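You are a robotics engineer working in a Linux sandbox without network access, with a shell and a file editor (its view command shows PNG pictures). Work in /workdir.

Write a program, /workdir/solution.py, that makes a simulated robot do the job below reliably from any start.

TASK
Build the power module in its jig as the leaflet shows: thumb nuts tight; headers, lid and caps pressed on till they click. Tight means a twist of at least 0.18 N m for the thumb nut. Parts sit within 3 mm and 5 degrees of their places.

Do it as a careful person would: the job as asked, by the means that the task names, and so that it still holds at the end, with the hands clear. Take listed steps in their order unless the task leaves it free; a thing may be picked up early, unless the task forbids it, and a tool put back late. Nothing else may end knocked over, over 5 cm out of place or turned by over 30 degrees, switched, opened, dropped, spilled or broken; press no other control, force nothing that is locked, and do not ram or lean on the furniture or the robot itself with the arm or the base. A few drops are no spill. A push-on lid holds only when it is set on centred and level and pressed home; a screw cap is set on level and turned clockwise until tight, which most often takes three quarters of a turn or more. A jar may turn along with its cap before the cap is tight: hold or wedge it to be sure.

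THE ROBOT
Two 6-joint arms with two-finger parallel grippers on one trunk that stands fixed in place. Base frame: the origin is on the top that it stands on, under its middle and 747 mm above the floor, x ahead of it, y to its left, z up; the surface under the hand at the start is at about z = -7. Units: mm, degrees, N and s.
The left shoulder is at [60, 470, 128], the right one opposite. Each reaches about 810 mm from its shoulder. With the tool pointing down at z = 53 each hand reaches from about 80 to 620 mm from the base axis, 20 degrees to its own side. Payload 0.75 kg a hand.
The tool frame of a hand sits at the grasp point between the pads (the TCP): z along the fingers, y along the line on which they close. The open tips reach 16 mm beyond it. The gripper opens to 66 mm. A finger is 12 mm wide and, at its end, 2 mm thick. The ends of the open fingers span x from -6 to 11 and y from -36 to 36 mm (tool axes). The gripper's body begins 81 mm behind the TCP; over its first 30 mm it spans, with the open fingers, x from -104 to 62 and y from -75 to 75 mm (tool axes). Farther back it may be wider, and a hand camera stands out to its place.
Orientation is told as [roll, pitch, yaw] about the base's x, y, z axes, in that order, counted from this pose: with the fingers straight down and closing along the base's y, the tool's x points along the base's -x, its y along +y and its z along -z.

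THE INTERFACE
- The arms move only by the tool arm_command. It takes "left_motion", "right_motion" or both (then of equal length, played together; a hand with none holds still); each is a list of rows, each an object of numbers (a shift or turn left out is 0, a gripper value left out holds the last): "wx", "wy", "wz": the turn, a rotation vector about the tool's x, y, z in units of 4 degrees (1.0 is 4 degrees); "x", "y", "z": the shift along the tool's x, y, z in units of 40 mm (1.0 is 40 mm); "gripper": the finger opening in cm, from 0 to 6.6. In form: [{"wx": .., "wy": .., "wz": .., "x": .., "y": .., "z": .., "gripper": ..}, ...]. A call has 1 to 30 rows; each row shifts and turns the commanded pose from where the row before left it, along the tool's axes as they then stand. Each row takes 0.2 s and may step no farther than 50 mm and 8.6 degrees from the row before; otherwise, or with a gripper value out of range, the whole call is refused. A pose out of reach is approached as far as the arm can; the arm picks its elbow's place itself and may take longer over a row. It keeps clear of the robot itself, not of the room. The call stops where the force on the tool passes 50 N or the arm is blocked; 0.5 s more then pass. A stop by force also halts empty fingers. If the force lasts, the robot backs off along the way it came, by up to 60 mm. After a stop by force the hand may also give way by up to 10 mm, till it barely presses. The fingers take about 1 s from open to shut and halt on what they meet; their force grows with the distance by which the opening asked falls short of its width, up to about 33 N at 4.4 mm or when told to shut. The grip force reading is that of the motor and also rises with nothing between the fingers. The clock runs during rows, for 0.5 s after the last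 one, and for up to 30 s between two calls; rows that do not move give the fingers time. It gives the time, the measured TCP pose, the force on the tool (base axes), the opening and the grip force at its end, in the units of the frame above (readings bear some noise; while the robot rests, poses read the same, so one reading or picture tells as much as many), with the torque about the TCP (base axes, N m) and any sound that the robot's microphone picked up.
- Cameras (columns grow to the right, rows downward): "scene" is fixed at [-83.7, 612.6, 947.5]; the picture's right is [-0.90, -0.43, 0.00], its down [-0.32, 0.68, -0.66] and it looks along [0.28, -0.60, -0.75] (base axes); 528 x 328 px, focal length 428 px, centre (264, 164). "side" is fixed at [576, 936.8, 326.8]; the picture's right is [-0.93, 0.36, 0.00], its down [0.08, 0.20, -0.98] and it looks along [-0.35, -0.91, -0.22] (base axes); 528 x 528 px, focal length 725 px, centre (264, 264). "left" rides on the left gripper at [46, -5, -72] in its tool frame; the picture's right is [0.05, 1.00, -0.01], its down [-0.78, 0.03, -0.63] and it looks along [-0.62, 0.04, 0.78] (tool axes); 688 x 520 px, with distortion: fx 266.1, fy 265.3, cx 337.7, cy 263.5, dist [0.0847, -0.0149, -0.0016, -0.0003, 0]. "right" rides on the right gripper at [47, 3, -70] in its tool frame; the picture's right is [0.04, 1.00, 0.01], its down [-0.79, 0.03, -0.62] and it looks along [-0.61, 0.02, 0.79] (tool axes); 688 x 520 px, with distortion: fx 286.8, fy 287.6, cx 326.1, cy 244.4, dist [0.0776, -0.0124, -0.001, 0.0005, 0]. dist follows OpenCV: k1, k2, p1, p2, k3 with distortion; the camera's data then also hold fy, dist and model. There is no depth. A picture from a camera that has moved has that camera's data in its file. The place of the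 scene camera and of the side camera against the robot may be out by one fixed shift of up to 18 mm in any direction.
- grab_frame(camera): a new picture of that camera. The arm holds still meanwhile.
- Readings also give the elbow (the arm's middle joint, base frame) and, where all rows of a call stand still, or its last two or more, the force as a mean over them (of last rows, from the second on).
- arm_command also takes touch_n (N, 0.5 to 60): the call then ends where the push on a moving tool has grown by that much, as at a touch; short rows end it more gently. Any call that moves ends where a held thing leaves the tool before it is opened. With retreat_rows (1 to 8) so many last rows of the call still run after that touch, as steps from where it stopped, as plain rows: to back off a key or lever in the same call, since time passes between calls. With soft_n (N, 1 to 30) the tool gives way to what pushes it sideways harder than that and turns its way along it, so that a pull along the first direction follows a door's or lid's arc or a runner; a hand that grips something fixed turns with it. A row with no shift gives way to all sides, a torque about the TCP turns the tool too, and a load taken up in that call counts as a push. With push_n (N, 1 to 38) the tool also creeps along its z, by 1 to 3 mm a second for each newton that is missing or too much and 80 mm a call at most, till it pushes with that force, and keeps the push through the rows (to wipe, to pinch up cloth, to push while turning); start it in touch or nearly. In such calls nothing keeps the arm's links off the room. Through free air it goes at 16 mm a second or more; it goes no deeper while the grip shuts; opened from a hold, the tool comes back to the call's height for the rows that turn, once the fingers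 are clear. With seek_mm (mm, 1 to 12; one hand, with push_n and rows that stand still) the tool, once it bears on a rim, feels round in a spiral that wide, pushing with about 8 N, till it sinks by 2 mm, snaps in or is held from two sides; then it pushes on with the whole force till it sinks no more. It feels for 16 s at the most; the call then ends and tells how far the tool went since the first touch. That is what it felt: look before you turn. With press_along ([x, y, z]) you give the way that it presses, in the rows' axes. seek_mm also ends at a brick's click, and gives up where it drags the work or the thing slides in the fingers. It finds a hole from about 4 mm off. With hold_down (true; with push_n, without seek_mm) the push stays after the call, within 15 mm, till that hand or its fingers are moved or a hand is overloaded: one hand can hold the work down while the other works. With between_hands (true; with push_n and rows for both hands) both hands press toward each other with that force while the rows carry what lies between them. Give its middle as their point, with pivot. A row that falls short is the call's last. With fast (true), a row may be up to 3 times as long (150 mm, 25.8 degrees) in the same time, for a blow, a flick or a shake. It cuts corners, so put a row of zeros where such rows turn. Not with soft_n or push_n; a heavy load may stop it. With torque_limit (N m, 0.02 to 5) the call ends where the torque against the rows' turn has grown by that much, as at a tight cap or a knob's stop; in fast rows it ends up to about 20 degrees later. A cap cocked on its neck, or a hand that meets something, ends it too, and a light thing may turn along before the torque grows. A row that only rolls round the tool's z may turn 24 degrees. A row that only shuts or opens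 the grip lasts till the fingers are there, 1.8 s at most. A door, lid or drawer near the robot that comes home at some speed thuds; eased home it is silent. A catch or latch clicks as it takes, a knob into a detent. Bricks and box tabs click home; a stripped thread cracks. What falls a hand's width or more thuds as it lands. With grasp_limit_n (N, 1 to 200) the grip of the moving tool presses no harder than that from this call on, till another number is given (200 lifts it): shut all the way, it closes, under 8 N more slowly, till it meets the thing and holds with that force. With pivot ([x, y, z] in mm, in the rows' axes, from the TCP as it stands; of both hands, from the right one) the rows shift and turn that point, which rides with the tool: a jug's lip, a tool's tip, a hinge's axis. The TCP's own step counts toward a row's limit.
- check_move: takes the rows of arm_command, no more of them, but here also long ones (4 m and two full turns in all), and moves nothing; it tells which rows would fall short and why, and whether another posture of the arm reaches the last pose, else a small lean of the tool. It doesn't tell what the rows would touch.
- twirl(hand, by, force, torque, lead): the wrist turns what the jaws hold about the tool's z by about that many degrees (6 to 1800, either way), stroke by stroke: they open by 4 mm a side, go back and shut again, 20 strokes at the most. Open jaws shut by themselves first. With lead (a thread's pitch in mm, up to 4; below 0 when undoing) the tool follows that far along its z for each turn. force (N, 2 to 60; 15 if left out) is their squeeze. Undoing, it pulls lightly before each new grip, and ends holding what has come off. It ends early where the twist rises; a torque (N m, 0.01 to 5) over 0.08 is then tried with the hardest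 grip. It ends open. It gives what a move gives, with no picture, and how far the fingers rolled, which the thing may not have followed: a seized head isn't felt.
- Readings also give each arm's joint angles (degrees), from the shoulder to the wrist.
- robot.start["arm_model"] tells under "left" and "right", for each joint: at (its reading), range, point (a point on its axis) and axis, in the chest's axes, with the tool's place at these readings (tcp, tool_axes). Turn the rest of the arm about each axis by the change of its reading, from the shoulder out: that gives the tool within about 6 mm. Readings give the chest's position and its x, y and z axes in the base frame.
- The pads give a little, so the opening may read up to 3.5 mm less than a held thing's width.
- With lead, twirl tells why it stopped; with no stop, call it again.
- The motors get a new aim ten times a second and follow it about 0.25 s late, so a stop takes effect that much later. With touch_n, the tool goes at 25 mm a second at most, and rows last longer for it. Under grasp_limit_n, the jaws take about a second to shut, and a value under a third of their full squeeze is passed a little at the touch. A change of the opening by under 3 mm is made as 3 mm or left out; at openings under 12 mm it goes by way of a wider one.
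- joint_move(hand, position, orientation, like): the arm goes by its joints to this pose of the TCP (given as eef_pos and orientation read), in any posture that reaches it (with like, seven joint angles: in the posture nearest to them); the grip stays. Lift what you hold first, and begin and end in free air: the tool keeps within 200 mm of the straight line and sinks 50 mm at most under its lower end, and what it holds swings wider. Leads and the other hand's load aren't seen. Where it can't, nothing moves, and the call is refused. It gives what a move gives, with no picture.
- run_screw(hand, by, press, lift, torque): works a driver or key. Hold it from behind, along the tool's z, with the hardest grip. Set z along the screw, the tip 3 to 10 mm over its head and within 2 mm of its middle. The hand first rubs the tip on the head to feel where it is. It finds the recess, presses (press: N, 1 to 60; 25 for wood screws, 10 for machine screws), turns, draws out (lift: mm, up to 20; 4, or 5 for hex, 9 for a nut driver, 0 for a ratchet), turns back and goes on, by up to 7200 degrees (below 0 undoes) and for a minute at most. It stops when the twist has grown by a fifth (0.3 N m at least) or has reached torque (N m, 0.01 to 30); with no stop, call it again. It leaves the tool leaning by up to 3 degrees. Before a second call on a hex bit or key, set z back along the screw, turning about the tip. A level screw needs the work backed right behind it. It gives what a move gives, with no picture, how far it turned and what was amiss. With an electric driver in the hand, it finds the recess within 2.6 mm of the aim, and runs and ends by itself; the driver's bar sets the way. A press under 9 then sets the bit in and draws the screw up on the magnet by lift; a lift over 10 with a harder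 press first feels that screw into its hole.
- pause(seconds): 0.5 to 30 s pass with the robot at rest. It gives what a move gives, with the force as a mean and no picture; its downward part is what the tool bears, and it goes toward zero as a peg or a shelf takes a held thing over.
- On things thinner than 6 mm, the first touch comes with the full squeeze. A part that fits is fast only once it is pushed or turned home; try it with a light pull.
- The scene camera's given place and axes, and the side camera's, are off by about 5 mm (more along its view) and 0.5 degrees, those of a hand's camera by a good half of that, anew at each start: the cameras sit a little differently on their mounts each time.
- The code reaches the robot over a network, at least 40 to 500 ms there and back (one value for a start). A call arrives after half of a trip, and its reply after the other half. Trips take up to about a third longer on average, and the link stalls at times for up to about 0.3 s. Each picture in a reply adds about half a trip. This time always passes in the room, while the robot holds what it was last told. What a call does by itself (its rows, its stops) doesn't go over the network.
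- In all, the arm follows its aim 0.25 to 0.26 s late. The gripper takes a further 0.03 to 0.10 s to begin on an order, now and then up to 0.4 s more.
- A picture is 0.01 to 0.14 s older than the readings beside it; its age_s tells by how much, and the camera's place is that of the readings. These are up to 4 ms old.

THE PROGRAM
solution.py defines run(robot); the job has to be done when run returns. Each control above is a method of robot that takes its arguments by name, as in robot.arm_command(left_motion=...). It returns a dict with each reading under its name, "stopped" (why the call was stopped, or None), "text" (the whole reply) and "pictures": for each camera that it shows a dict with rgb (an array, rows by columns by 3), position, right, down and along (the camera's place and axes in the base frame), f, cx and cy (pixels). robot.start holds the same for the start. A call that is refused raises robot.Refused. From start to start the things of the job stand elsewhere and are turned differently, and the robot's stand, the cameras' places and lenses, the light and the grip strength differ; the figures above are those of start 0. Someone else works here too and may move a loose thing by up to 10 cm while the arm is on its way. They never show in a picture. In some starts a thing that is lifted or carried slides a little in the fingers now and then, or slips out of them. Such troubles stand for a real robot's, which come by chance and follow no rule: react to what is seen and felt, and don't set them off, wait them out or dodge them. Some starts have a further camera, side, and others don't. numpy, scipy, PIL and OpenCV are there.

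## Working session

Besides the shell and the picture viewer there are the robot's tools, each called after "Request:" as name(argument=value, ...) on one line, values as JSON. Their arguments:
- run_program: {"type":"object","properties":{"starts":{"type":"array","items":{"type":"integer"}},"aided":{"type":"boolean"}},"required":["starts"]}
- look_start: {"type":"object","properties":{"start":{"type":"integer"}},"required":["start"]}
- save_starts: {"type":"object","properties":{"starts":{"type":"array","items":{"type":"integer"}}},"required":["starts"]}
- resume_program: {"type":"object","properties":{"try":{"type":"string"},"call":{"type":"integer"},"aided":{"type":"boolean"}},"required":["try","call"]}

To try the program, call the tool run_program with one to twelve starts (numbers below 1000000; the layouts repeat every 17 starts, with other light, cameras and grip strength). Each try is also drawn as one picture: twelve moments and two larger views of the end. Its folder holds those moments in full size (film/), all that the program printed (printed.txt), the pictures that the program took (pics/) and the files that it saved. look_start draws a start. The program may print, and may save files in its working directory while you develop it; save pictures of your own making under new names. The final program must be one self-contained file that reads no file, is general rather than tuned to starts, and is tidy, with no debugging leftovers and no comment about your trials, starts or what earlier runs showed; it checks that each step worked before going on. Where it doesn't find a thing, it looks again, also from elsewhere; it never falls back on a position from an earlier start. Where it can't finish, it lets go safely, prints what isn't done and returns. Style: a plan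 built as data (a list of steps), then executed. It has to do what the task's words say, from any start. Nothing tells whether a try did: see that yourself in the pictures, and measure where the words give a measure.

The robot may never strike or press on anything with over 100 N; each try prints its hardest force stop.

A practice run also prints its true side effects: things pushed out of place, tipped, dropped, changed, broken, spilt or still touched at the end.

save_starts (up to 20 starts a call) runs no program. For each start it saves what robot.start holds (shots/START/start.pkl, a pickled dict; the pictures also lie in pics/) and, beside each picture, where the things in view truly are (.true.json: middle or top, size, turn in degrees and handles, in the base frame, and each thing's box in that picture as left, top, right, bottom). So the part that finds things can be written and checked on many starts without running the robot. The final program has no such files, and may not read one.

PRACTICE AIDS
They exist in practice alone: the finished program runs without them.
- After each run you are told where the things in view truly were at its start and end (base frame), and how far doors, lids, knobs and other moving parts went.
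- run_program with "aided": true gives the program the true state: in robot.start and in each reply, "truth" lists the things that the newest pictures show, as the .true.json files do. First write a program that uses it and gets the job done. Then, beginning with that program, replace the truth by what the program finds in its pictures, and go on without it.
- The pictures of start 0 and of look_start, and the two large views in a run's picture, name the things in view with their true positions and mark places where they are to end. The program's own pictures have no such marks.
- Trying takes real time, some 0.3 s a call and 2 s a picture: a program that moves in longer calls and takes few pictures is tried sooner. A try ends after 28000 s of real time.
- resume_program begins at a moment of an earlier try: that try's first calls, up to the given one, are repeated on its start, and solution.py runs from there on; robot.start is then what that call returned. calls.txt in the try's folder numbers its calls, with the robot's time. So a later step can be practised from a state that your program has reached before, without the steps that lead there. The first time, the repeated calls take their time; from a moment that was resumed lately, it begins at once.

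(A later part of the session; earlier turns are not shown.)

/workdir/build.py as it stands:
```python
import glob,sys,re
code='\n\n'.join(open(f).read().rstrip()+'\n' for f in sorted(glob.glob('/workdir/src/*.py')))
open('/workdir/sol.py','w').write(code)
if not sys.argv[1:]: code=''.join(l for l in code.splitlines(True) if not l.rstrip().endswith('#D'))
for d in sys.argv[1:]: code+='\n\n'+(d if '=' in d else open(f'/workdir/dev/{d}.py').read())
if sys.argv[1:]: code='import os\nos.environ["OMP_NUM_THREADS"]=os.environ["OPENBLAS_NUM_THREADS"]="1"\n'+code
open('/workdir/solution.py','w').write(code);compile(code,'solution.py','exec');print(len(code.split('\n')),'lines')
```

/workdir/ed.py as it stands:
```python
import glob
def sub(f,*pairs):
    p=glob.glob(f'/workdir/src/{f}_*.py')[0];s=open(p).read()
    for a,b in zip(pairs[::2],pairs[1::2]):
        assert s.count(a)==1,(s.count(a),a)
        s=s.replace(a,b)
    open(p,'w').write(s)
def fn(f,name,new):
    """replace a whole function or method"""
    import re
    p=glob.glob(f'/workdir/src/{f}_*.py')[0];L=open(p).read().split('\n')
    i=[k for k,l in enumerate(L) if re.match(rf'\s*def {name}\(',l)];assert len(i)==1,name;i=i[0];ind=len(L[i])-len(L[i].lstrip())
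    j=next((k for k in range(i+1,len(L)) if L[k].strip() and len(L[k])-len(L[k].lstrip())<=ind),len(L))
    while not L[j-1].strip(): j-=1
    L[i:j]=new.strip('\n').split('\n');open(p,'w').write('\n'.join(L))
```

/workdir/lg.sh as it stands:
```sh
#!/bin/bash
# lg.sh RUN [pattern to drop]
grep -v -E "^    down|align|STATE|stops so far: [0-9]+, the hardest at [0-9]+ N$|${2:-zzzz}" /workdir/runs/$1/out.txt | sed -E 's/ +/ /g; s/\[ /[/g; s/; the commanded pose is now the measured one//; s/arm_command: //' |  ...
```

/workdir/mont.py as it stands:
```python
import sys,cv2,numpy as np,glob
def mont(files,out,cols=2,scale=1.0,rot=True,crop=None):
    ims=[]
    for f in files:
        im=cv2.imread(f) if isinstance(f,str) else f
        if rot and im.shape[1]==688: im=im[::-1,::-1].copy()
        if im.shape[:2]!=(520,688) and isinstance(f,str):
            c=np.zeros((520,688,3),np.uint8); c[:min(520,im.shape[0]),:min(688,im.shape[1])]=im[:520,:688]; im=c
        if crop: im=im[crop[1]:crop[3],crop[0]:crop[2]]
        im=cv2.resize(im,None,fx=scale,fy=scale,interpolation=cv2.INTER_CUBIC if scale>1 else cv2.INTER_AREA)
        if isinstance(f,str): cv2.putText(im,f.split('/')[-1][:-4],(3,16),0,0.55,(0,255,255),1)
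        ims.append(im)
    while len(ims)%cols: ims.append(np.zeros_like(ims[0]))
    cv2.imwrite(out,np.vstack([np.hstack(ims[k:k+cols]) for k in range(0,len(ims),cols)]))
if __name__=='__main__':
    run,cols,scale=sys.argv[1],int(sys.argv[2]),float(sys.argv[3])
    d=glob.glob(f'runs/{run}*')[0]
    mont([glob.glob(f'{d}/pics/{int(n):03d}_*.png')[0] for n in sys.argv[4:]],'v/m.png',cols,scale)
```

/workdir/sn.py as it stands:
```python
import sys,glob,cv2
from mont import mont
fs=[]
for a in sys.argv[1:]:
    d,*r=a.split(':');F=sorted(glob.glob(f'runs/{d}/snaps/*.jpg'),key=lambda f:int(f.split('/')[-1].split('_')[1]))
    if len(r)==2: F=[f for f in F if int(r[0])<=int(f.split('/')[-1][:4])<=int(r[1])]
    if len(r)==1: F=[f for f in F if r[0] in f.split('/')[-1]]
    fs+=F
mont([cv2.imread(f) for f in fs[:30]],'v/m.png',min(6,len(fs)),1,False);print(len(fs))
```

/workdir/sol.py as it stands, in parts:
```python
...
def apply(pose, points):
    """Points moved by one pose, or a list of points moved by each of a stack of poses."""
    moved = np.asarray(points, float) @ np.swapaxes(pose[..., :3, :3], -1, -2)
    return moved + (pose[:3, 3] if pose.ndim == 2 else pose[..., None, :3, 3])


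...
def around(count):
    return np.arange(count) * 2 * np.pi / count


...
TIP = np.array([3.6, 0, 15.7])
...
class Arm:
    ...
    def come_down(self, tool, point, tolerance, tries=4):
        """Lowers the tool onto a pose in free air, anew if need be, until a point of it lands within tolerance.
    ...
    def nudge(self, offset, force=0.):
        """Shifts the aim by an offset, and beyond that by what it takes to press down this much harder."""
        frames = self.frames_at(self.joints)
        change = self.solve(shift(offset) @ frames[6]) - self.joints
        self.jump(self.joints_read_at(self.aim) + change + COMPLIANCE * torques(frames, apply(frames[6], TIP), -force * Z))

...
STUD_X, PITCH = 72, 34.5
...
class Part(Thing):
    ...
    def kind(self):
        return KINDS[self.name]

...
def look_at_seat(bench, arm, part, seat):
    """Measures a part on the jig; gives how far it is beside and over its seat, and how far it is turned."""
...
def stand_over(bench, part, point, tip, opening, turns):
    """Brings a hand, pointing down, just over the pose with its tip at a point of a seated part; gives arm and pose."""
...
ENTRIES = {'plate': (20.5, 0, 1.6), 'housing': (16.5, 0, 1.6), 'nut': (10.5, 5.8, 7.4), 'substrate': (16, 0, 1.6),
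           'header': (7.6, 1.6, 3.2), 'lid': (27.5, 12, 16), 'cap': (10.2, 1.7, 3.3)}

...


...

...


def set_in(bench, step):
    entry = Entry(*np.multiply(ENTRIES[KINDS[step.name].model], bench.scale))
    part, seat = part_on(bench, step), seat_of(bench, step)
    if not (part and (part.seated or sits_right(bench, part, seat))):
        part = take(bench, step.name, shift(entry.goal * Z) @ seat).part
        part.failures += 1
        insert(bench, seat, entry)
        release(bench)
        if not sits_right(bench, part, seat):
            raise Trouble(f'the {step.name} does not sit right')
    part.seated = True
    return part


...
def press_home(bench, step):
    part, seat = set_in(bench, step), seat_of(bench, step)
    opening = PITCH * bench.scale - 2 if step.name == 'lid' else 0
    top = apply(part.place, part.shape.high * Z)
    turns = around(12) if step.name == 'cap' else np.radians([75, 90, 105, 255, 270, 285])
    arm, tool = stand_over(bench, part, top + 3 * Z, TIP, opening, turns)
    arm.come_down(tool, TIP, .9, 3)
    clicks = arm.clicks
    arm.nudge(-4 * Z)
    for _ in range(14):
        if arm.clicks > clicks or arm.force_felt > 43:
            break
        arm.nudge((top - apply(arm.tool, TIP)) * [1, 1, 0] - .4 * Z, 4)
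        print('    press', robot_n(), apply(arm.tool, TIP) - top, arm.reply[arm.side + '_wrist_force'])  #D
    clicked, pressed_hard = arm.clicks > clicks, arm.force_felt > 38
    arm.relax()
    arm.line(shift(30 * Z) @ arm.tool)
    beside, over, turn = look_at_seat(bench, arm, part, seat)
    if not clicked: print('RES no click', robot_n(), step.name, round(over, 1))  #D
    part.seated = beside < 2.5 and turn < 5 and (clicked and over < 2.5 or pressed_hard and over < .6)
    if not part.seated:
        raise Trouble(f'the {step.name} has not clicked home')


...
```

Request:
resume_program(try="019_start9", call=746)

```text
start 9: the program ran to its end; ended at 1204 s after 74 calls; force stops 0; side effects: none; picture: runs/021_start9/film.png
truly, at the start (base frame, mm): copper base plate middle [191.0, 296.0, 7.0], turned -69.0 degrees; module housing middle [416.0, -7.0, -1.0], turned -107.0 degrees; chip substrate middle [329.0, -297.0, 15.0], turned -171.0 degrees; chip substrate middle [260.0, -196.0, 15.0], turned -36.0 degrees; chip substrate middle [325.0, -232.0, 15.0], turned 62.0 degrees; thumb nut middle [407.0, 121.0, 4.0], turned 49.0 degrees; thumb nut middle [248.0, -332.0, 10.0], turned 72.0 degrees; blue signal header middle [477.0, -108.0, -5.0], turned -3.0 degrees; green signal header middle [519.0, -179.0, -5.0], turned 163.0 degrees; yellow signal header middle [136.0, -244.0, -5.0], turned -32.0 degrees; module lid middle [116.0, 88.0, -1.0], turned 153.0 degrees; terminal cap middle [213.0, -190.0, 0.0], turned -76.0 degrees; terminal cap middle [411.0, -284.0, 4.0], turned -22.0 degrees; terminal cap middle [445.0, -320.0, 4.0], turned -21.0 degrees
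truly, at the end (base frame, mm): copper base plate middle [274.0, 24.0, 17.0], turned -83.0 degrees; module housing middle [274.0, 24.0, 27.0], turned -83.0 degrees; chip substrate middle [285.0, -7.0, 37.0], turned -83.0 degrees; chip substrate middle [277.0, 58.0, 37.0], turned -83.0 degrees; chip substrate middle [281.0, 25.0, 37.0], turned -83.0 degrees; thumb nut middle [266.0, 92.0, 41.0], turned 48.0 degrees; thumb nut middle [282.0, -44.0, 41.0], turned -136.0 degrees; blue signal header middle [251.0, 55.0, 39.0], turned 97.0 degrees; green signal header middle [255.0, 22.0, 39.0], turned -83.0 degrees; yellow signal header middle [259.0, -11.0, 39.0], turned -83.0 degrees; module lid middle [280.0, 25.0, 35.0], turned -83.0 degrees; terminal cap middle [284.0, 59.0, 51.0], turned -155.0 degrees; terminal cap middle [411.0, -284.0, 4.0], turned -22.0 degrees; terminal cap middle [445.0, -320.0, 4.0], turned -21.0 degrees
RES done #777 1204.0 cpu 3
```

```bash
cd /workdir; ./lg.sh 021_start9 | head -80
```

```text
== 15 set in the lid (0, 6.2, 13.2)
== 16 press home the lid (0, 6.2, 13.2)
 press #712 [0.45 -0.6 0.4 ] [4.5, -7.2, 12.2]
 press #713 [0.41 -0.45 0.27] [4.2, -6.4, 16.2]
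 press #714 [0.31 -0.15 0.17] [4.6, -7.8, 20.8]
 press #715 [-0.12 0.04 0.09] [2.4, -3.6, 23.3]
 #716 joint_move: heard: snap
 press #716 [0.62 0.11 -0.43] [5.9, -11.4, 30.2]
 seat lid #723 0.9 361 [-0.08 -0.04 0.16 -0.23 0.03 0.11]
== 17 set in the cap (-34.5, 14.7, 30.5)
 inspect cap #728 0.74 2 [0.37 -0.23 0.14 -0.58 -2.27 -0.03]
 ends [2.35 1.2 ]
 grasp right 10.4 True leans [43, 45] [210.21 -190.52 0.02] [282.05 57.46 45.21]
 last look #732 0.91 [0.45 -0.02 0.74 -0.24 -1.1 0.01]
 gripped #739 16.8 of 18.0 21.5 [-0.39 -1.67 0.16 0.45 -0.11 -0.85]
 in hand #742 0.79 42 [-0.33 0. -0.4 ] [-0.29 -0.3 0.28]
 at #747 [0.06 0.47 7.8 0.05 -0.13 -0.14] [1.1, 2.0, 3.5] -0.6
 at #748 [-0.01 0. 2.93 -0.01 -0.03 -0.11] [-0.5, 1.1, 4.2] -0.5
 at #749 [-0.21 0.5 1.24 0.06 0.07 -0.2 ] [0.9, 2.7, 4.4] 0.6
 seat cap #757 0.8 155 [0.55 0.38 1.46 0.25 -0.1 -0. ]
== 18 press home the cap (-34.5, 14.7, 30.5)
 press #766 [-0.08 -0.71 0.37] [2.7, -5.9, 12.1]
 press #767 [-0.17 -0.65 0.28] [3.4, -6.0, 16.6]
 #768 joint_move: heard: snap
 press #768 [-0.47 -0.16 -0.82] [2.6, -2.7, 18.3]
 seat cap #775 0.77 154 [-0.18 0.23 0.16 -0.08 0.18 -0. ]
RES done #777 1204.0 cpu 3
```

```bash
cd /workdir; cat > /tmp/e1.py <<'EOF'
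from ed import *
fn(85,'shove','XXXX');fn(85,'touch_top','YYYY')
sub(85,"XXXX\n\n\n","","YYYY\n\n\n","")
fn(90,'sits_right','''
def sits_right(bench, part, seat):
    """Whether a part is seen to lie in its seat, ready to be fastened."""
    beside, over, turn = look_at_seat(bench, bench.busy, part, seat)
    limits = LOOSE_FIT[part.kind.model]
    return beside < limits[0] and over < limits[1] and turn < limits[2]
''')
sub(90,"""    beside, over, turn = look_at_seat(bench, bench.busy, part, seat)
    limits = LOOSE_FIT[part.kind.model]
    return beside < limits[0] and over < limits[1] and turn < limits[2]
""","""    return np.less(look_at_seat(bench, bench.busy, part, seat), LOOSE_FIT.get(part.kind.model, (2.2, 1.8, 4))).all()
""","(part.seated or sits_right(bench, part, seat, entry))","(part.seated or sits_right(bench, part, seat))","not sits_right(bench, part, seat, entry)","not sits_right(bench, part, seat)",
"""'cap': (10.2, 1.7, 3.3)}
""","""'cap': (10.2, 1.7, 3.3)}

# How far beside and over its seat a model may lie, and how far turned, before it is fastened.
LOOSE_FIT = {'nut': (2.2, 8, 12), 'header': (2.2, 3.4, 7), 'lid': (3.3, 4.5, 4), 'cap': (2.2, 3.5, 7)}
""","""    heard = {arm: arm.clicks for arm in bench.arms}
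    arm, top = touch_top(bench, part)
""","""    opening = PITCH * bench.scale - 2 if step.name == 'lid' else 0
    top = apply(part.place, part.shape.high * Z)
    turns = around(12) if step.name == 'cap' else np.radians([75, 90, 105, 255, 270, 285])
    arm, tool = stand_over(bench, part, top + 3 * Z, TIP, opening, turns)
    arm.come_down(tool, TIP, .9, 3)
    clicks = arm.clicks
    arm.nudge(-4 * Z)
""","if arm.clicks > heard[arm] or","if arm.clicks > clicks or","= arm.clicks > heard[arm],","= arm.clicks > clicks,")
EOF
PYTHONPATH=. python3 /tmp/e1.py; python3 build.py log state main "DEV.update(tries=4)"
```

```text
2045 lines
```

Request:
run_program(starts=[19,20,21,22,25,26,27,30,32,33,34,35])

```text
start 19: the program ran to its end; ended at 1411 s after 1024 calls; force stops 0; side effects: none; picture: runs/022_start19/film.png
truly, at the start (base frame, mm): copper base plate middle [204.0, 302.0, 13.0], turned -59.0 degrees; module housing middle [325.0, 399.0, 16.0], turned 126.0 degrees; chip substrate middle [414.0, -22.0, 16.0], turned -87.0 degrees; chip substrate middle [547.0, -179.0, 16.0], turned 105.0 degrees; chip substrate middle [465.0, -180.0, 22.0], turned -23.0 degrees; thumb nut middle [326.0, -198.0, 17.0], turned -81.0 degrees; thumb nut middle [169.0, -34.0, 11.0], turned -98.0 degrees; blue signal header middle [444.0, -84.0, 6.0], turned 31.0 degrees; green signal header middle [170.0, 42.0, 1.0], turned 96.0 degrees; yellow signal header middle [557.0, -254.0, 1.0], turned 0.0 degrees; module lid middle [367.0, 114.0, 5.0], turned 57.0 degrees; terminal cap middle [358.0, 24.0, 5.0], turned -130.0 degrees; terminal cap middle [149.0, -230.0, 5.0], turned 113.0 degrees; terminal cap middle [475.0, -330.0, 5.0], turned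 106.0 degrees; leaflet middle [551.0, 116.0, 130.0], turned -78.0 degrees
truly, at the end (base frame, mm): copper base plate middle [247.0, 37.0, 24.0], turned -77.0 degrees; module housing middle [248.0, 37.0, 34.0], turned -77.0 degrees; chip substrate middle [246.0, 72.0, 45.0], turned -77.0 degrees; chip substrate middle [262.0, 5.0, 45.0], turned -77.0 degrees; chip substrate middle [255.0, 38.0, 45.0], turned -77.0 degrees; thumb nut middle [264.0, -33.0, 50.0], turned -3.0 degrees; thumb nut middle [232.0, 107.0, 50.0], turned -5.0 degrees; blue signal header middle [220.0, 66.0, 47.0], turned -78.0 degrees; green signal header middle [228.0, 33.0, 47.0], turned -76.0 degrees; yellow signal header middle [236.0, -1.0, 47.0], turned -77.0 degrees; module lid middle [254.0, 39.0, 43.0], turned -77.0 degrees; terminal cap middle [254.0, 74.0, 59.0], turned -122.0 degrees; terminal cap middle [263.0, 40.0, 59.0], turned 87.0 degrees; terminal cap middle [270.0, 7.0, 59.0], turned 95.0 degrees; leaflet middle [551.0, 116.0, 130.0], turned -78.0 degrees
RES bgy missing [] scale 1.000
RES done #1024 1410.7 cpu 53

start 20: the program ran to its end; ended at 1776 s after 1302 calls; force stops 0; side effects: none; picture: runs/022_start20/film.png
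truly, at the start (base frame, mm): copper base plate middle [196.0, 255.0, 11.0], turned -101.0 degrees; module housing middle [320.0, -9.0, 10.0], turned -78.0 degrees; chip substrate middle [253.0, -418.0, 13.0], turned -142.0 degrees; chip substrate middle [436.0, -268.0, 18.0], turned -34.0 degrees; chip substrate middle [217.0, -249.0, 19.0], turned 105.0 degrees; thumb nut middle [409.0, -53.0, 8.0], turned 37.0 degrees; thumb nut middle [325.0, -360.0, 14.0], turned 2.0 degrees; blue signal header middle [137.0, -251.0, -1.0], turned 52.0 degrees; green signal header middle [389.0, -445.0, -1.0], turned -108.0 degrees; yellow signal header middle [291.0, -177.0, 4.0], turned 22.0 degrees; module lid middle [341.0, 230.0, 10.0], turned -129.0 degrees; terminal cap middle [417.0, -354.0, 8.0], turned 72.0 degrees; terminal cap middle [28.0, -281.0, 2.0], turned -152.0 degrees; terminal cap middle [58.0, -89.0, 2.0], turned 160.0 degrees
truly, at the end (base frame, mm): copper base plate middle [255.0, -13.0, 21.0], turned -89.0 degrees; module housing middle [256.0, -12.0, 31.0], turned -89.0 degrees; chip substrate middle [263.0, -46.0, 41.0], turned -89.0 degrees; chip substrate middle [262.0, -12.0, 41.0], turned -88.0 degrees; chip substrate middle [262.0, 21.0, 41.0], turned -89.0 degrees; thumb nut middle [254.0, 57.0, 46.0], turned 173.0 degrees; thumb nut middle [257.0, -83.0, 46.0], turned 173.0 degrees; blue signal header middle [235.0, 21.0, 44.0], turned 90.0 degrees; green signal header middle [236.0, -13.0, 44.0], turned -88.0 degrees; yellow signal header middle [237.0, -46.0, 44.0], turned 92.0 degrees; module lid middle [262.0, -12.0, 40.0], turned -89.0 degrees; terminal cap middle [271.0, -45.0, 56.0], turned -158.0 degrees; terminal cap middle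 [270.0, -12.0, 56.0], turned -91.0 degrees; terminal cap middle [269.0, 22.0, 56.0], turned -100.0 degrees
RES bgy missing [] scale 0.976
RES #719 tighten the nut the nut is not yet tight on the housing
RES done #1302 1776.3 cpu 43

start 21: the program ran to its end; ended at 1710 s after 1017 calls; force stops 0; side effects: none; picture: runs/022_start21/film.png
truly, at the start (base frame, mm): copper base plate middle [102.0, 271.0, 15.0], turned -87.0 degrees; module housing middle [229.0, 348.0, 19.0], turned -170.0 degrees; chip substrate middle [339.0, -22.0, 16.0], turned 151.0 degrees; chip substrate middle [517.0, -250.0, 16.0], turned 173.0 degrees; chip substrate middle [346.0, -332.0, 22.0], turned 9.0 degrees; thumb nut middle [85.0, -280.0, 12.0], turned 73.0 degrees; thumb nut middle [313.0, -432.0, 12.0], turned -101.0 degrees; blue signal header middle [120.0, -63.0, 3.0], turned -102.0 degrees; green signal header middle [54.0, -152.0, 3.0], turned -108.0 degrees; yellow signal header middle [196.0, -177.0, 8.0], turned -148.0 degrees; module lid middle [287.0, 81.0, 11.0], turned -154.0 degrees; terminal cap middle [465.0, -267.0, 6.0], turned 157.0 degrees; terminal cap middle [326.0, -142.0, 12.0], turned -61.0 degrees; terminal cap middle [468.0, -209.0, 6.0], turned 134.0 degrees; leaflet middle [482.0, 98.0, 132.0], turned -79.0 degrees
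truly, at the end (base frame, mm): copper base plate middle [207.0, 16.0, 24.0], turned -77.0 degrees; module housing middle [207.0, 16.0, 34.0], turned -77.0 degrees; chip substrate middle [206.0, 49.0, 44.0], turned -77.0 degrees; chip substrate middle [221.0, -14.0, 44.0], turned -77.0 degrees; chip substrate middle [213.0, 17.0, 44.0], turned -77.0 degrees; thumb nut middle [192.0, 82.0, 48.0], turned -86.0 degrees; thumb nut middle [223.0, -50.0, 48.0], turned -116.0 degrees; blue signal header middle [181.0, 43.0, 46.0], turned -77.0 degrees; green signal header middle [189.0, 11.0, 46.0], turned 103.0 degrees; yellow signal header middle [196.0, -20.0, 46.0], turned 103.0 degrees; module lid middle [213.0, 17.0, 42.0], turned -77.0 degrees; terminal cap middle [228.0, -12.0, 58.0], turned 52.0 degrees; terminal cap middle [213.0, 51.0, 58.0], turned 1.0 degrees; terminal cap middle [221.0, 19.0, 58.0], turned 157.0 degrees; leaflet middle [482.0, 98.0, 132.0], turned -79.0 degrees
RES bgy missing [] scale 0.941
RES done #1017 1709.8 cpu 60

start 22: the program ran to its end; ended at 1758 s after 1181 calls; force stops 0; side effects: none; picture: runs/022_start22/film.png
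truly, at the start (base frame, mm): copper base plate middle [153.0, 259.0, 14.0], turned -79.0 degrees; module housing middle [266.0, 357.0, 12.0], turned 10.0 degrees; chip substrate middle [446.0, -242.0, 22.0], turned -97.0 degrees; chip substrate middle [213.0, -151.0, 16.0], turned -168.0 degrees; chip substrate middle [456.0, -385.0, 16.0], turned 132.0 degrees; thumb nut middle [311.0, -292.0, 17.0], turned 18.0 degrees; thumb nut middle [357.0, -449.0, 11.0], turned 97.0 degrees; blue signal header middle [182.0, -405.0, 2.0], turned 121.0 degrees; yellow signal header middle [500.0, -218.0, 7.0], turned 67.0 degrees; green signal header middle [221.0, -90.0, 2.0], turned 21.0 degrees; module lid middle [269.0, 125.0, 5.0], turned -165.0 degrees; terminal cap middle [365.0, -8.0, 5.0], turned 79.0 degrees; terminal cap middle [433.0, 38.0, 5.0], turned 34.0 degrees; terminal cap middle [426.0, -11.0, 5.0], turned 50.0 degrees; leaflet middle [588.0, 68.0, 131.0], turned -79.0 degrees
truly, at the end (base frame, mm): copper base plate middle [269.0, -14.0, 25.0], turned -75.0 degrees; module housing middle [269.0, -14.0, 34.0], turned -75.0 degrees; chip substrate middle [276.0, -13.0, 45.0], turned -75.0 degrees; chip substrate middle [267.0, 20.0, 45.0], turned -75.0 degrees; chip substrate middle [284.0, -46.0, 45.0], turned -75.0 degrees; thumb nut middle [251.0, 55.0, 50.0], turned -57.0 degrees; thumb nut middle [287.0, -82.0, 50.0], turned -158.0 degrees; blue signal header middle [241.0, 14.0, 47.0], turned 105.0 degrees; yellow signal header middle [249.0, -19.0, 47.0], turned -75.0 degrees; green signal header middle [258.0, -52.0, 47.0], turned 106.0 degrees; module lid middle [275.0, -13.0, 43.0], turned -76.0 degrees; terminal cap middle [274.0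, 22.0, 59.0], turned 143.0 degrees; terminal cap middle [291.0, -44.0, 59.0], turned -25.0 degrees; terminal cap middle [283.0, -11.0, 59.0], turned -158.0 degrees
RES byg missing [] scale 0.985
RES #607 set in the substrate the substrate does not go into its seat
RES #622 set in the substrate the substrate is not where it was
RES done #1181 1757.7 cpu 54

start 25: the program ran to its end; ended at 756 s after 553 calls; force stops 0; side effects: none; picture: runs/022_start25/film.png
truly, at the start (base frame, mm): copper base plate middle [287.0, 339.0, 15.0], turned -96.0 degrees; module housing middle [448.0, 405.0, 15.0], turned -53.0 degrees; chip substrate middle [367.0, -36.0, 17.0], turned 70.0 degrees; chip substrate middle [292.0, -307.0, 23.0], turned -90.0 degrees; chip substrate middle [536.0, -197.0, 17.0], turned 9.0 degrees; thumb nut middle [384.0, -226.0, 18.0], turned 46.0 degrees; thumb nut middle [374.0, 68.0, 12.0], turned 98.0 degrees; blue signal header middle [210.0, -395.0, 3.0], turned 169.0 degrees; green signal header middle [255.0, -382.0, 3.0], turned -138.0 degrees; yellow signal header middle [145.0, -227.0, 3.0], turned 119.0 degrees; module lid middle [258.0, 183.0, 14.0], turned 82.0 degrees; terminal cap middle [370.0, 15.0, 6.0], turned 51.0 degrees; terminal cap middle [437.0, -41.0, 6.0], turned 153.0 degrees; terminal cap middle [167.0, 30.0, 6.0], turned -145.0 degrees; leaflet middle [594.0, 76.0, 131.0], turned -95.0 degrees
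truly, at the end (base frame, mm): copper base plate middle [289.0, 62.0, 25.0], turned -97.0 degrees; module housing middle [289.0, 62.0, 36.0], turned -97.0 degrees; chip substrate middle [367.0, -36.0, 17.0], turned 70.0 degrees; chip substrate middle [292.0, -307.0, 23.0], turned -90.0 degrees; chip substrate middle [536.0, -197.0, 17.0], turned 9.0 degrees; thumb nut middle [384.0, -226.0, 18.0], turned 46.0 degrees; thumb nut middle [381.0, 71.0, 10.0], turned 59.0 degrees; blue signal header middle [210.0, -395.0, 3.0], turned 169.0 degrees; green signal header middle [255.0, -382.0, 3.0], turned -138.0 degrees; yellow signal header middle [145.0, -227.0, 3.0], turned 119.0 degrees; module lid middle [258.0, 183.0, 14.0], turned 82.0 degrees; terminal cap middle [370.0, 15.0, 6.0], turned 51.0 degrees; terminal cap middle [437.0, -41.0, 6.0], turned 153.0 degrees; terminal cap middle [167.0, 30.0, 6.0], turned -145.0 degrees; leaflet middle [594.0, 76.0, 131.0], turned -95.0 degrees
RES bgy missing [] scale 0.982
RES #240 set in the nut the nut does not go into its seat
RES #336 set in the nut the nut does not go into its seat
RES #436 set in the nut the nut does not go into its seat
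RES #538 set in the nut the nut does not go into its seat
RES #553 set in the nut the nut is not where it was
RES gave up at 2 "set in the nut" went wrong time and again

start 26: the program ran to its end; ended at 1807 s after 1168 calls; force stops 0; side effects: none; picture: runs/022_start26/film.png
truly, at the start (base frame, mm): copper base plate middle [191.0, 296.0, 7.0], turned -69.0 degrees; module housing middle [416.0, -7.0, -1.0], turned -107.0 degrees; chip substrate middle [329.0, -297.0, 15.0], turned -171.0 degrees; chip substrate middle [260.0, -196.0, 15.0], turned -36.0 degrees; chip substrate middle [325.0, -232.0, 15.0], turned 62.0 degrees; thumb nut middle [407.0, 121.0, 4.0], turned 49.0 degrees; thumb nut middle [248.0, -332.0, 10.0], turned 72.0 degrees; blue signal header middle [477.0, -108.0, -5.0], turned -3.0 degrees; green signal header middle [519.0, -179.0, -5.0], turned 163.0 degrees; yellow signal header middle [136.0, -244.0, -5.0], turned -32.0 degrees; module lid middle [116.0, 88.0, -1.0], turned 153.0 degrees; terminal cap middle [211.0, -193.0, 0.0], turned -73.0 degrees; terminal cap middle [411.0, -284.0, 4.0], turned -22.0 degrees; terminal cap middle [445.0, -320.0, 4.0], turned -21.0 degrees; leaflet middle [579.0, 111.0, 124.0], turned -82.0 degrees
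truly, at the end (base frame, mm): copper base plate middle [274.0, 24.0, 17.0], turned -83.0 degrees; module housing middle [274.0, 24.0, 27.0], turned -83.0 degrees; chip substrate middle [285.0, -7.0, 37.0], turned -83.0 degrees; chip substrate middle [277.0, 57.0, 37.0], turned -83.0 degrees; chip substrate middle [281.0, 25.0, 37.0], turned -83.0 degrees; thumb nut middle [266.0, 92.0, 41.0], turned -28.0 degrees; thumb nut middle [282.0, -44.0, 41.0], turned -48.0 degrees; blue signal header middle [251.0, 54.0, 39.0], turned 96.0 degrees; green signal header middle [255.0, 22.0, 39.0], turned -83.0 degrees; yellow signal header middle [259.0, -11.0, 39.0], turned 96.0 degrees; module lid middle [280.0, 25.0, 35.0], turned -83.0 degrees; terminal cap middle [285.0, 58.0, 51.0], turned -171.0 degrees; terminal cap middle [289.0, 26.0, 51.0], turned 17.0 degrees; terminal cap middle [293.0, -6.0, 51.0], turned 1.0 degrees
RES bgy missing [] scale 0.955
RES #459 tighten the nut the nut is not on its seat
RES #482 tighten the nut the right arm stopped: stopped in row 6 (right hand): the held thing left the tool; the co
RES #499 tighten the nut the nut seems to have been moved
RES #637 set in the substrate the substrate does not sit right
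RES done #1168 1806.9 cpu 66

start 27: the program ran to its end; ended at 1331 s after 956 calls; force stops 0; side effects: none; picture: runs/022_start27/film.png
truly, at the start (base frame, mm): copper base plate middle [321.0, 318.0, 13.0], turned -96.0 degrees; module housing middle [232.0, 278.0, 9.0], turned -99.0 degrees; chip substrate middle [391.0, -228.0, 19.0], turned -50.0 degrees; chip substrate middle [122.0, -13.0, 14.0], turned 34.0 degrees; chip substrate middle [228.0, -373.0, 14.0], turned 26.0 degrees; thumb nut middle [230.0, -200.0, 15.0], turned -86.0 degrees; thumb nut middle [531.0, -304.0, 9.0], turned 150.0 degrees; blue signal header middle [473.0, -76.0, 0.0], turned -118.0 degrees; green signal header middle [358.0, -372.0, 0.0], turned -105.0 degrees; yellow signal header middle [231.0, -142.0, 6.0], turned 25.0 degrees; module lid middle [415.0, 58.0, 4.0], turned 61.0 degrees; terminal cap middle [153.0, -117.0, 3.0], turned 177.0 degrees; terminal cap middle [414.0, -63.0, 3.0], turned 132.0 degrees; terminal cap middle [525.0, -255.0, 3.0], turned -15.0 degrees; leaflet middle [623.0, 15.0, 129.0], turned -100.0 degrees
truly, at the end (base frame, mm): copper base plate middle [286.0, 53.0, 22.0], turned 81.0 degrees; module housing middle [286.0, 53.0, 31.0], turned -99.0 degrees; chip substrate middle [292.0, 52.0, 41.0], turned -99.0 degrees; chip substrate middle [297.0, 84.0, 41.0], turned -99.0 degrees; chip substrate middle [288.0, 21.0, 41.0], turned -99.0 degrees; thumb nut middle [296.0, 120.0, 45.0], turned -105.0 degrees; thumb nut middle [276.0, -12.0, 45.0], turned -94.0 degrees; blue signal header middle [272.0, 88.0, 43.0], turned 81.0 degrees; green signal header middle [267.0, 56.0, 43.0], turned 81.0 degrees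; yellow signal header middle [262.0, 25.0, 43.0], turned -99.0 degrees; module lid middle [292.0, 52.0, 39.0], turned -98.0 degrees; terminal cap middle [300.0, 51.0, 54.0], turned -136.0 degrees; terminal cap middle [305.0, 83.0, 54.0], turned 89.0 degrees; terminal cap middle [295.0, 20.0, 54.0], turned -82.0 degrees
RES bgy missing [] scale 0.928
RES done #956 1330.6 cpu 42

start 30: the program ran to its end; ended at 1893 s after 1043 calls; force stops 0; side effects: none; picture: runs/022_start30/film.png
truly, at the start (base frame, mm): copper base plate middle [247.0, 354.0, 11.0], turned -101.0 degrees; module housing middle [332.0, 164.0, 6.0], turned -102.0 degrees; chip substrate middle [198.0, -124.0, 19.0], turned -35.0 degrees; chip substrate middle [271.0, -315.0, 17.0], turned -69.0 degrees; chip substrate middle [54.0, -162.0, 13.0], turned 85.0 degrees; thumb nut middle [404.0, 19.0, 8.0], turned -108.0 degrees; thumb nut middle [217.0, -213.0, 14.0], turned -57.0 degrees; blue signal header middle [370.0, -287.0, 5.0], turned -47.0 degrees; green signal header middle [340.0, -166.0, 5.0], turned 73.0 degrees; yellow signal header middle [347.0, -92.0, 5.0], turned 152.0 degrees; module lid middle [402.0, 419.0, 7.0], turned 71.0 degrees; terminal cap middle [162.0, -159.0, 8.0], turned 176.0 degrees; terminal cap middle [440.0, -181.0, 2.0], turned -119.0 degrees; terminal cap middle [106.0, -110.0, 2.0], turned 5.0 degrees; leaflet middle [572.0, 56.0, 128.0], turned -90.0 degrees
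truly, at the end (base frame, mm): copper base plate middle [241.0, 80.0, 22.0], turned -93.0 degrees; module housing middle [241.0, 80.0, 32.0], turned -93.0 degrees; chip substrate middle [249.0, 113.0, 42.0], turned -93.0 degrees; chip substrate middle [246.0, 46.0, 42.0], turned -93.0 degrees; chip substrate middle [248.0, 80.0, 42.0], turned -92.0 degrees; thumb nut middle [245.0, 152.0, 47.0], turned 85.0 degrees; thumb nut middle [237.0, 9.0, 47.0], turned 7.0 degrees; blue signal header middle [222.0, 115.0, 45.0], turned 89.0 degrees; green signal header middle [221.0, 81.0, 45.0], turned -93.0 degrees; yellow signal header middle [219.0, 46.0, 45.0], turned -92.0 degrees; module lid middle [247.0, 79.0, 40.0], turned -93.0 degrees; terminal cap middle [256.0, 79.0, 57.0], turned -97.0 degrees; terminal cap middle [254.0, 45.0, 57.0], turned -123.0 degrees; terminal cap middle [257.0, 113.0, 57.0], turned 151.0 degrees
RES bgy missing [] scale 0.999
RES done #1043 1893.0 cpu 42

start 32: the program ran to its end; ended at 974 s after 489 calls; force stops 0; side effects: none; picture: runs/022_start32/film.png
truly, at the start (base frame, mm): copper base plate middle [176.0, 232.0, 15.0], turned -64.0 degrees; module housing middle [254.0, 337.0, 13.0], turned 5.0 degrees; chip substrate middle [397.0, -458.0, 18.0], turned -171.0 degrees; chip substrate middle [316.0, -303.0, 24.0], turned -141.0 degrees; chip substrate middle [390.0, -408.0, 21.0], turned -169.0 degrees; thumb nut middle [93.0, -135.0, 13.0], turned 155.0 degrees; thumb nut middle [399.0, -134.0, 13.0], turned -19.0 degrees; blue signal header middle [336.0, 15.0, 3.0], turned -68.0 degrees; green signal header middle [491.0, -341.0, 3.0], turned 13.0 degrees; yellow signal header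 middle [344.0, -141.0, 3.0], turned 159.0 degrees; module lid middle [271.0, 71.0, 12.0], turned 9.0 degrees; terminal cap middle [161.0, -181.0, 7.0], turned -67.0 degrees; terminal cap middle [377.0, -74.0, 7.0], turned -105.0 degrees; terminal cap middle [201.0, -171.0, 7.0], turned -16.0 degrees; leaflet middle [549.0, -23.0, 132.0], turned -88.0 degrees
truly, at the end (base frame, mm): copper base plate middle [176.0, 232.0, 15.0], turned -64.0 degrees; module housing middle [254.0, 337.0, 13.0], turned 5.0 degrees; chip substrate middle [397.0, -458.0, 18.0], turned -171.0 degrees; chip substrate middle [316.0, -303.0, 24.0], turned -141.0 degrees; chip substrate middle [390.0, -408.0, 21.0], turned -169.0 degrees; thumb nut middle [93.0, -135.0, 13.0], turned 155.0 degrees; thumb nut middle [399.0, -134.0, 13.0], turned -19.0 degrees; blue signal header middle [336.0, 15.0, 3.0], turned -68.0 degrees; green signal header middle [491.0, -341.0, 3.0], turned 13.0 degrees; yellow signal header middle [344.0, -141.0, 3.0], turned 159.0 degrees; module lid middle [271.0, 71.0, 12.0], turned 9.0 degrees; terminal cap middle [161.0, -181.0, 7.0], turned -67.0 degrees; terminal cap middle [377.0, -74.0, 7.0], turned -105.0 degrees; terminal cap middle [201.0, -171.0, 7.0], turned -16.0 degrees; leaflet middle [549.0, -23.0, 132.0], turned -88.0 degrees
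RES #102 get ready the leaflet could not be read
RES #200 get ready the leaflet could not be read
RES #296 get ready the leaflet could not be read
RES #393 get ready the leaflet could not be read
RES #489 get ready the leaflet could not be read
RES gave up at 0 "get ready" went wrong time and again

start 33: the program ran to its end; ended at 1417 s after 988 calls; force stops 0; side effects: none; picture: runs/022_start33/film.png
truly, at the start (base frame, mm): copper base plate middle [211.0, 394.0, 7.0], turned -74.0 degrees; module housing middle [469.0, 452.0, 2.0], turned 63.0 degrees; chip substrate middle [403.0, 71.0, 8.0], turned -45.0 degrees; chip substrate middle [550.0, -283.0, 8.0], turned -173.0 degrees; chip substrate middle [119.0, -129.0, 8.0], turned 173.0 degrees; thumb nut middle [322.0, -183.0, 9.0], turned -166.0 degrees; thumb nut middle [205.0, -304.0, 3.0], turned -79.0 degrees; blue signal header middle [372.0, -62.0, 0.0], turned 179.0 degrees; green signal header middle [539.0, -116.0, -5.0], turned 79.0 degrees; yellow signal header middle [364.0, 130.0, -5.0], turned 20.0 degrees; module lid middle [56.0, 153.0, -2.0], turned 69.0 degrees; terminal cap middle [165.0, 23.0, -2.0], turned 90.0 degrees; terminal cap middle [352.0, -122.0, 3.0], turned 135.0 degrees; terminal cap middle [285.0, -27.0, -2.0], turned 99.0 degrees; leaflet middle [599.0, 138.0, 124.0], turned -83.0 degrees
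truly, at the end (base frame, mm): copper base plate middle [283.0, 108.0, 16.0], turned -83.0 degrees; module housing middle [283.0, 107.0, 25.0], turned -83.0 degrees; chip substrate middle [286.0, 139.0, 35.0], turned -83.0 degrees; chip substrate middle [294.0, 76.0, 35.0], turned -83.0 degrees; chip substrate middle [290.0, 107.0, 35.0], turned -83.0 degrees; thumb nut middle [276.0, 174.0, 40.0], turned 16.0 degrees; thumb nut middle [291.0, 41.0, 40.0], turned 57.0 degrees; blue signal header middle [261.0, 137.0, 37.0], turned 99.0 degrees; green signal header middle [265.0, 105.0, 37.0], turned 97.0 degrees; yellow signal header middle [268.0, 73.0, 37.0], turned -82.0 degrees; module lid middle [289.0, 108.0, 33.0], turned -83.0 degrees; terminal cap middle [297.0, 108.0, 49.0], turned -136.0 degrees; terminal cap middle [301.0, 77.0, 49.0], turned 68.0 degrees; terminal cap middle [293.0, 140.0, 49.0], turned 115.0 degrees; leaflet middle [599.0, 138.0, 124.0], turned -83.0 degrees
RES bgy missing [] scale 0.931
RES done #988 1417.0 cpu 43

start 34: the program ran to its end; ended at 1677 s after 1199 calls; force stops 0; side effects: none; picture: runs/022_start34/film.png
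truly, at the start (base frame, mm): copper base plate middle [313.0, 196.0, 8.0], turned -92.0 degrees; module housing middle [199.0, 226.0, 7.0], turned 132.0 degrees; chip substrate middle [437.0, -349.0, 10.0], turned 180.0 degrees; chip substrate middle [300.0, -266.0, 16.0], turned -151.0 degrees; chip substrate middle [194.0, -455.0, 13.0], turned -128.0 degrees; thumb nut middle [427.0, -471.0, 5.0], turned -18.0 degrees; thumb nut middle [386.0, -217.0, 5.0], turned -141.0 degrees; blue signal header middle [40.0, -145.0, -4.0], turned 38.0 degrees; green signal header middle [306.0, -328.0, 2.0], turned 152.0 degrees; yellow signal header middle [0.0, -193.0, -4.0], turned 30.0 degrees; module lid middle [448.0, 82.0, 4.0], turned -96.0 degrees; terminal cap middle [59.0, -305.0, -1.0], turned -160.0 degrees; terminal cap middle [163.0, -97.0, -1.0], turned -75.0 degrees; terminal cap middle [75.0, -53.0, -1.0], turned -23.0 degrees; leaflet middle [573.0, -106.0, 125.0], turned -102.0 degrees
truly, at the end (base frame, mm): copper base plate middle [253.0, -71.0, 18.0], turned 75.0 degrees; module housing middle [254.0, -71.0, 28.0], turned -104.0 degrees; chip substrate middle [260.0, -73.0, 38.0], turned -104.0 degrees; chip substrate middle [268.0, -41.0, 38.0], turned -104.0 degrees; chip substrate middle [252.0, -105.0, 38.0], turned -104.0 degrees; thumb nut middle [237.0, -137.0, 42.0], turned -120.0 degrees; thumb nut middle [271.0, -5.0, 42.0], turned -68.0 degrees; blue signal header middle [243.0, -35.0, 40.0], turned 75.0 degrees; green signal header middle [235.0, -67.0, 40.0], turned -105.0 degrees; yellow signal header middle [227.0, -98.0, 40.0], turned -105.0 degrees; module lid middle [259.0, -73.0, 36.0], turned -105.0 degrees; terminal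 cap middle [259.0, -107.0, 52.0], turned -48.0 degrees; terminal cap middle [276.0, -43.0, 52.0], turned -139.0 degrees; terminal cap middle [268.0, -75.0, 52.0], turned 176.0 degrees
RES bgy missing ['substrate'] scale 0.953
REFUSED joint_move it found no way there; nothing moved
REFUSED joint_move it found no way there; nothing moved
REFUSED joint_move it found no way there; nothing moved
RES #678 set in the substrate the right arm stopped: stopped (right hand): the arm was blocked (hand on the robot's body
REFUSED joint_move it found no way there; nothing moved
REFUSED joint_move it found no way there; nothing moved
RES #695 set in the substrate the right arm stopped: stopped (right hand): the arm was blocked (hand on the robot's body
REFUSED joint_move it found no way there; nothing moved
REFUSED joint_move it found no way there; nothing moved
REFUSED joint_move it found no way there; nothing moved
REFUSED joint_move it found no way there; nothing moved
RES #716 set in the substrate the fingers missed the substrate
REFUSED joint_move it found no way there; nothing moved
REFUSED joint_move it found no way there; nothing moved
REFUSED joint_move it found no way there; nothing moved
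REFUSED joint_move it found no way there; nothing moved
REFUSED joint_move it found no way there; nothing moved
RES done #1199 1677.2 cpu 76

start 35: the program ran to its end; ended at 1605 s after 1028 calls; force stops 0; side effects: none; picture: runs/022_start35/film.png
truly, at the start (base frame, mm): copper base plate middle [166.0, 255.0, 8.0], turned -83.0 degrees; module housing middle [294.0, 347.0, 8.0], turned -144.0 degrees; chip substrate middle [378.0, -434.0, 11.0], turned -148.0 degrees; chip substrate middle [204.0, -153.0, 11.0], turned 15.0 degrees; chip substrate middle [546.0, -314.0, 11.0], turned -78.0 degrees; thumb nut middle [339.0, -60.0, 6.0], turned 117.0 degrees; thumb nut middle [68.0, -174.0, 6.0], turned 81.0 degrees; blue signal header middle [427.0, -44.0, -4.0], turned 68.0 degrees; green signal header middle [431.0, -440.0, -4.0], turned 52.0 degrees; yellow signal header middle [220.0, -257.0, 2.0], turned -107.0 degrees; module lid middle [391.0, 71.0, 0.0], turned -174.0 degrees; terminal cap middle [465.0, -309.0, 0.0], turned 158.0 degrees; terminal cap middle [354.0, -251.0, 6.0], turned -26.0 degrees; terminal cap middle [31.0, -296.0, 0.0], turned 52.0 degrees
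truly, at the end (base frame, mm): copper base plate middle [229.0, -15.0, 19.0], turned -87.0 degrees; module housing middle [229.0, -16.0, 29.0], turned -87.0 degrees; chip substrate middle [238.0, -50.0, 40.0], turned -87.0 degrees; chip substrate middle [234.0, 19.0, 40.0], turned -88.0 degrees; chip substrate middle [236.0, -16.0, 40.0], turned -87.0 degrees; thumb nut middle [226.0, 56.0, 45.0], turned -135.0 degrees; thumb nut middle [232.0, -87.0, 45.0], turned -126.0 degrees; blue signal header middle [207.0, 18.0, 42.0], turned -87.0 degrees; green signal header middle [209.0, -17.0, 42.0], turned -87.0 degrees; yellow signal header middle [210.0, -51.0, 42.0], turned -88.0 degrees; module lid middle [235.0, -16.0, 38.0], turned -85.0 degrees; terminal cap middle [246.0, -50.0, 54.0], turned 171.0 degrees; terminal cap middle [242.0, 19.0, 54.0], turned -76.0 degrees; terminal cap middle [244.0, -15.0, 54.0], turned 110.0 degrees
RES bgy missing [] scale 0.999
RES done #1028 1605.1 cpu 51
```

```bash
cd /workdir; ./lg.sh 022_start32 | head -14; ./lg.sh 022_start25 spot | sed -n '1,60p'
```

```text
jig? (np.float64(0.98), 241)
cal [254.74 -41.74 -0.69 -1.42 0.99] [] 50
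leaflet (np.float64(0.6891385928091399), 881)
leaflet (np.float64(0.49794876143069283), 758)
leaflet (np.float64(0.5180536379279748), 776)
leaflet (np.float64(0.5208709654281415), 845)
leaflet (np.float64(0.4807687133086819), 1033)
leaflet (np.float64(0.48388477974488325), 1015)
leaflet (np.float64(0.48388477974488325), 1015)
get ready: the leaflet could not be read
RES #102 get ready the leaflet could not be read
jig? (np.float64(0.97), 242)
cal [254.69 -41.93 -0.79 -1.42 0.99] [('lr', 37), ('lj', 57)] 62
leaflet (np.float64(0.4630218381666374), 822)
jig? (np.float64(0.99), 140)
cal [290.83 66.29 -2.07 -1.69 0.98] [('lr', 34), ('lr', 38), ('rj', 30), ('rj', 40), ('rj', 25), ('rr', 50), ('rr', 80), ('rj', 27), ('rj', 73)] 42
leaflet (np.float64(0.9022667026627853), 978)
caps 54 92 0.30846295 [0.31 -0.04 -0.31 -0.02 0.34 0.1 -0.35 0.06 0.35]
RES bgy missing [] scale 0.982
== 0 set in the plate (0, 0, 0)
 inspect plate #88 0.96 2 [0.12 -0.12 -0.21 -0.4 -0.07 0.02]
 grasp left 4.0 True leans [0, 0] [286.13 343.01 13.34] [290.83 66.29 21.99]
 last look #90 0.98 [0.7 -0.02 -0.42 -0.44 -0.18 -0.01]
 gripped #97 52.6 of 52.8 31.9 [0.37 -1.17 1.17 0.3 0.1 0. ]
 in hand #100 0.92 77 [-0.57 0.13 0.1 ] [0.15 -0.47 0.1 ]
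 at #107 [0.27 0.05 17.7 0.16 0.07 0.09] [1.9, -1.2, 0.7] -0.7
 at #108 [0.27 0.14 12.9 0.16 0.08 0.1 ] [1.1, -0.5, 0.6] -0.5
 at #109 [0.75 0.39 8.01 0.16 0.08 0.11] [1.1, -1.8, 1.2] -0.4
 at #110 [0.89 0.2 2.71 0.16 0.08 0.12] [0.9, -0.7, 0.7] -0.7
 at #111 [0.77 0.38 -0.09 0.16 0.08 0.12] [0.4, -0.4, 3.6] 0.7
 seat plate #118 0.96 191 [0.78 0.28 -0.34 0.12 0.04 0.16]
== 1 set in the housing (0, 0, 4)
 inspect housing #122 0.95 2 [0.01 0.05 -0.03 0.11 0.02 -0. ]
 grasp left 4.1 True leans [7, 0] [446.63 410.9 12.89] [290.83 66.29 25.92]
 last look #124 0.94 [0.1 0.02 0.24 0.07 -0. -0.04]
 gripped #129 52.2 of 53.0 22.3 [-0.68 -0.38 0.28 0.08 -0.11 -0.19]
 in hand #132 0.92 202 [-0.36 0.19 -0.42] [-0.35 0.03 0.1 ]
 at #137 [0.23 0.47 14.85 0.36 0.06 0.28] [1.1, -1.0, 3.7] 0.0
 at #138 [0.26 0.55 9.85 0.36 -0.04 0.29] [1.2, -1.3, 3.3] -0.0
 at #139 [0.08 0.22 4.16 0.37 0.06 0.3 ] [0.5, -0.8, 3.1] -0.7
 at #140 [0.37 0.55 2.15 0.37 -0.04 0.31] [2.3, -0.5, 8.2] 2.3
 at #142 [0.79 0.51 1.35 0.37 -0.04 0.21] [-1.4, 4.5, 6.8] wiggled
 at #143 [0.79 0.51 1.35 0.37 -0.04 0.21] [2.7, -2.7, 12.3] 4.4
 seat housing #150 0.96 526 [0.53 0.48 1.03 -0.13 -0.85 0.17]
== 2 set in the nut (-72, 0, 10)
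 inspect nut #154 0.71 2 [-0.99 0.04 1.06 0. 1.24 -0.03]
 grasp right 10.8 True leans [37, 53] [376.56 72.37 9.77] [299.08 136.52 37.51]
 inspect nut #159 0.72 2 [1.15 -0.85 -1.74 0.06 -0.68 0.15]
 last look #161 0.77 [-1.17 0.4 0.8 -0.29 -0.14 0.01]
 gripped #168 24.8 of 25.9 31.8 [-2.76 0.23 0.82 0.26 -0.21 0.16]
 in hand #171 0.74 86 [-1.45 0.63 -0.71] [0.96 -0.04 -1.29]
 at #176 [-0.05 1.07 11.78 0.14 0.49 -0.28] [0.2, 1.4, 4.9] 3.3
 in hand #179 0.74 86 [-0. 0. 0.] [-0. -0. 0.]
 at #184 [-0.33 1.19 12.05 0.28 0.16 -0.05] [0.7, 0.7, 5.7] 3.7
 in hand #187 0.73 86 [0. 0. -0.] [-0. 0. 0.]
 at #190 [0.36 1.75 11.9 0.24 0.17 -0.09] [0.8, 0.0, 3.8] 3.4
 in hand #193 0.73 86 [0. 0. 0.] [0. -0. -0.]
 at #200 [-0.42 0.38 12.19 0.07 0.47 -0.06] [1.0, 1.2, 4.7] 3.7
 in hand #203 0.74 86 [-0. 0. -0.] [-0. 0. 0.]
 at #208 [-1.12 1.84 11.89 0.03 0.47 -0.15] [3.4, 5.3, 3.6] 3.4
 in hand #211 0.72 85 [0. 0. -0.] [-0. 0. 0.]
 at #216 [1. 0.52 11.81 0.07 0.17 0.08] [0.4, 1.4, 3.8] 2.8
 at #218 [0.35 1.56 11.85 -0.36 0.94 -0.5 ] [4.8, 7.5, 5.6] wiggled
 at #219 [-0.44 1.36 11.77 0.02 0.64 -0.46] [-1.0, -0.7, 4.3] wiggled
 in hand #222 0.72 85 [-0. 0. -0.] [-0. 0. 0.]
 at #231 [-0.61 0.84 11.82 0.31 0.36 -0.11] [1.1, 1.6, 4.8] 3.3
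 at #233 [-0.89 2.67 11.81 -0.21 0.74 -0.87] [0.4, 2.1, 4.1] wiggled
 at #234 [-2.13 -1.57 7.64 -0.16 0.14 0.02] [3.5, 6.2, 4.4] wiggled
 at #235 [-2.28 -1.61 7.69 -0.22 0.43 0.08] [3.6, 4.7, 6.5] 2.3
 at #237 [-2.34 -1.57 7.68 -0.15 0.34 0.11] [-2.1, -2.0, 5.6] wiggled
 at #238 [-2.22 -1.53 7.55 -0.09 0.33 0.02] [2.9, 5.9, 6.4] wiggled
set in the nut: the nut does not go into its seat
RES #240 set in the nut the nut does not go into its seat
 in hand #244 0.8 83 [-0.11 -0.03 -0.02] [-0.05 -0.67 0.05]
```

```bash
cd /workdir; python3 sn.py 022_start25:150:225
```

```text
14
```

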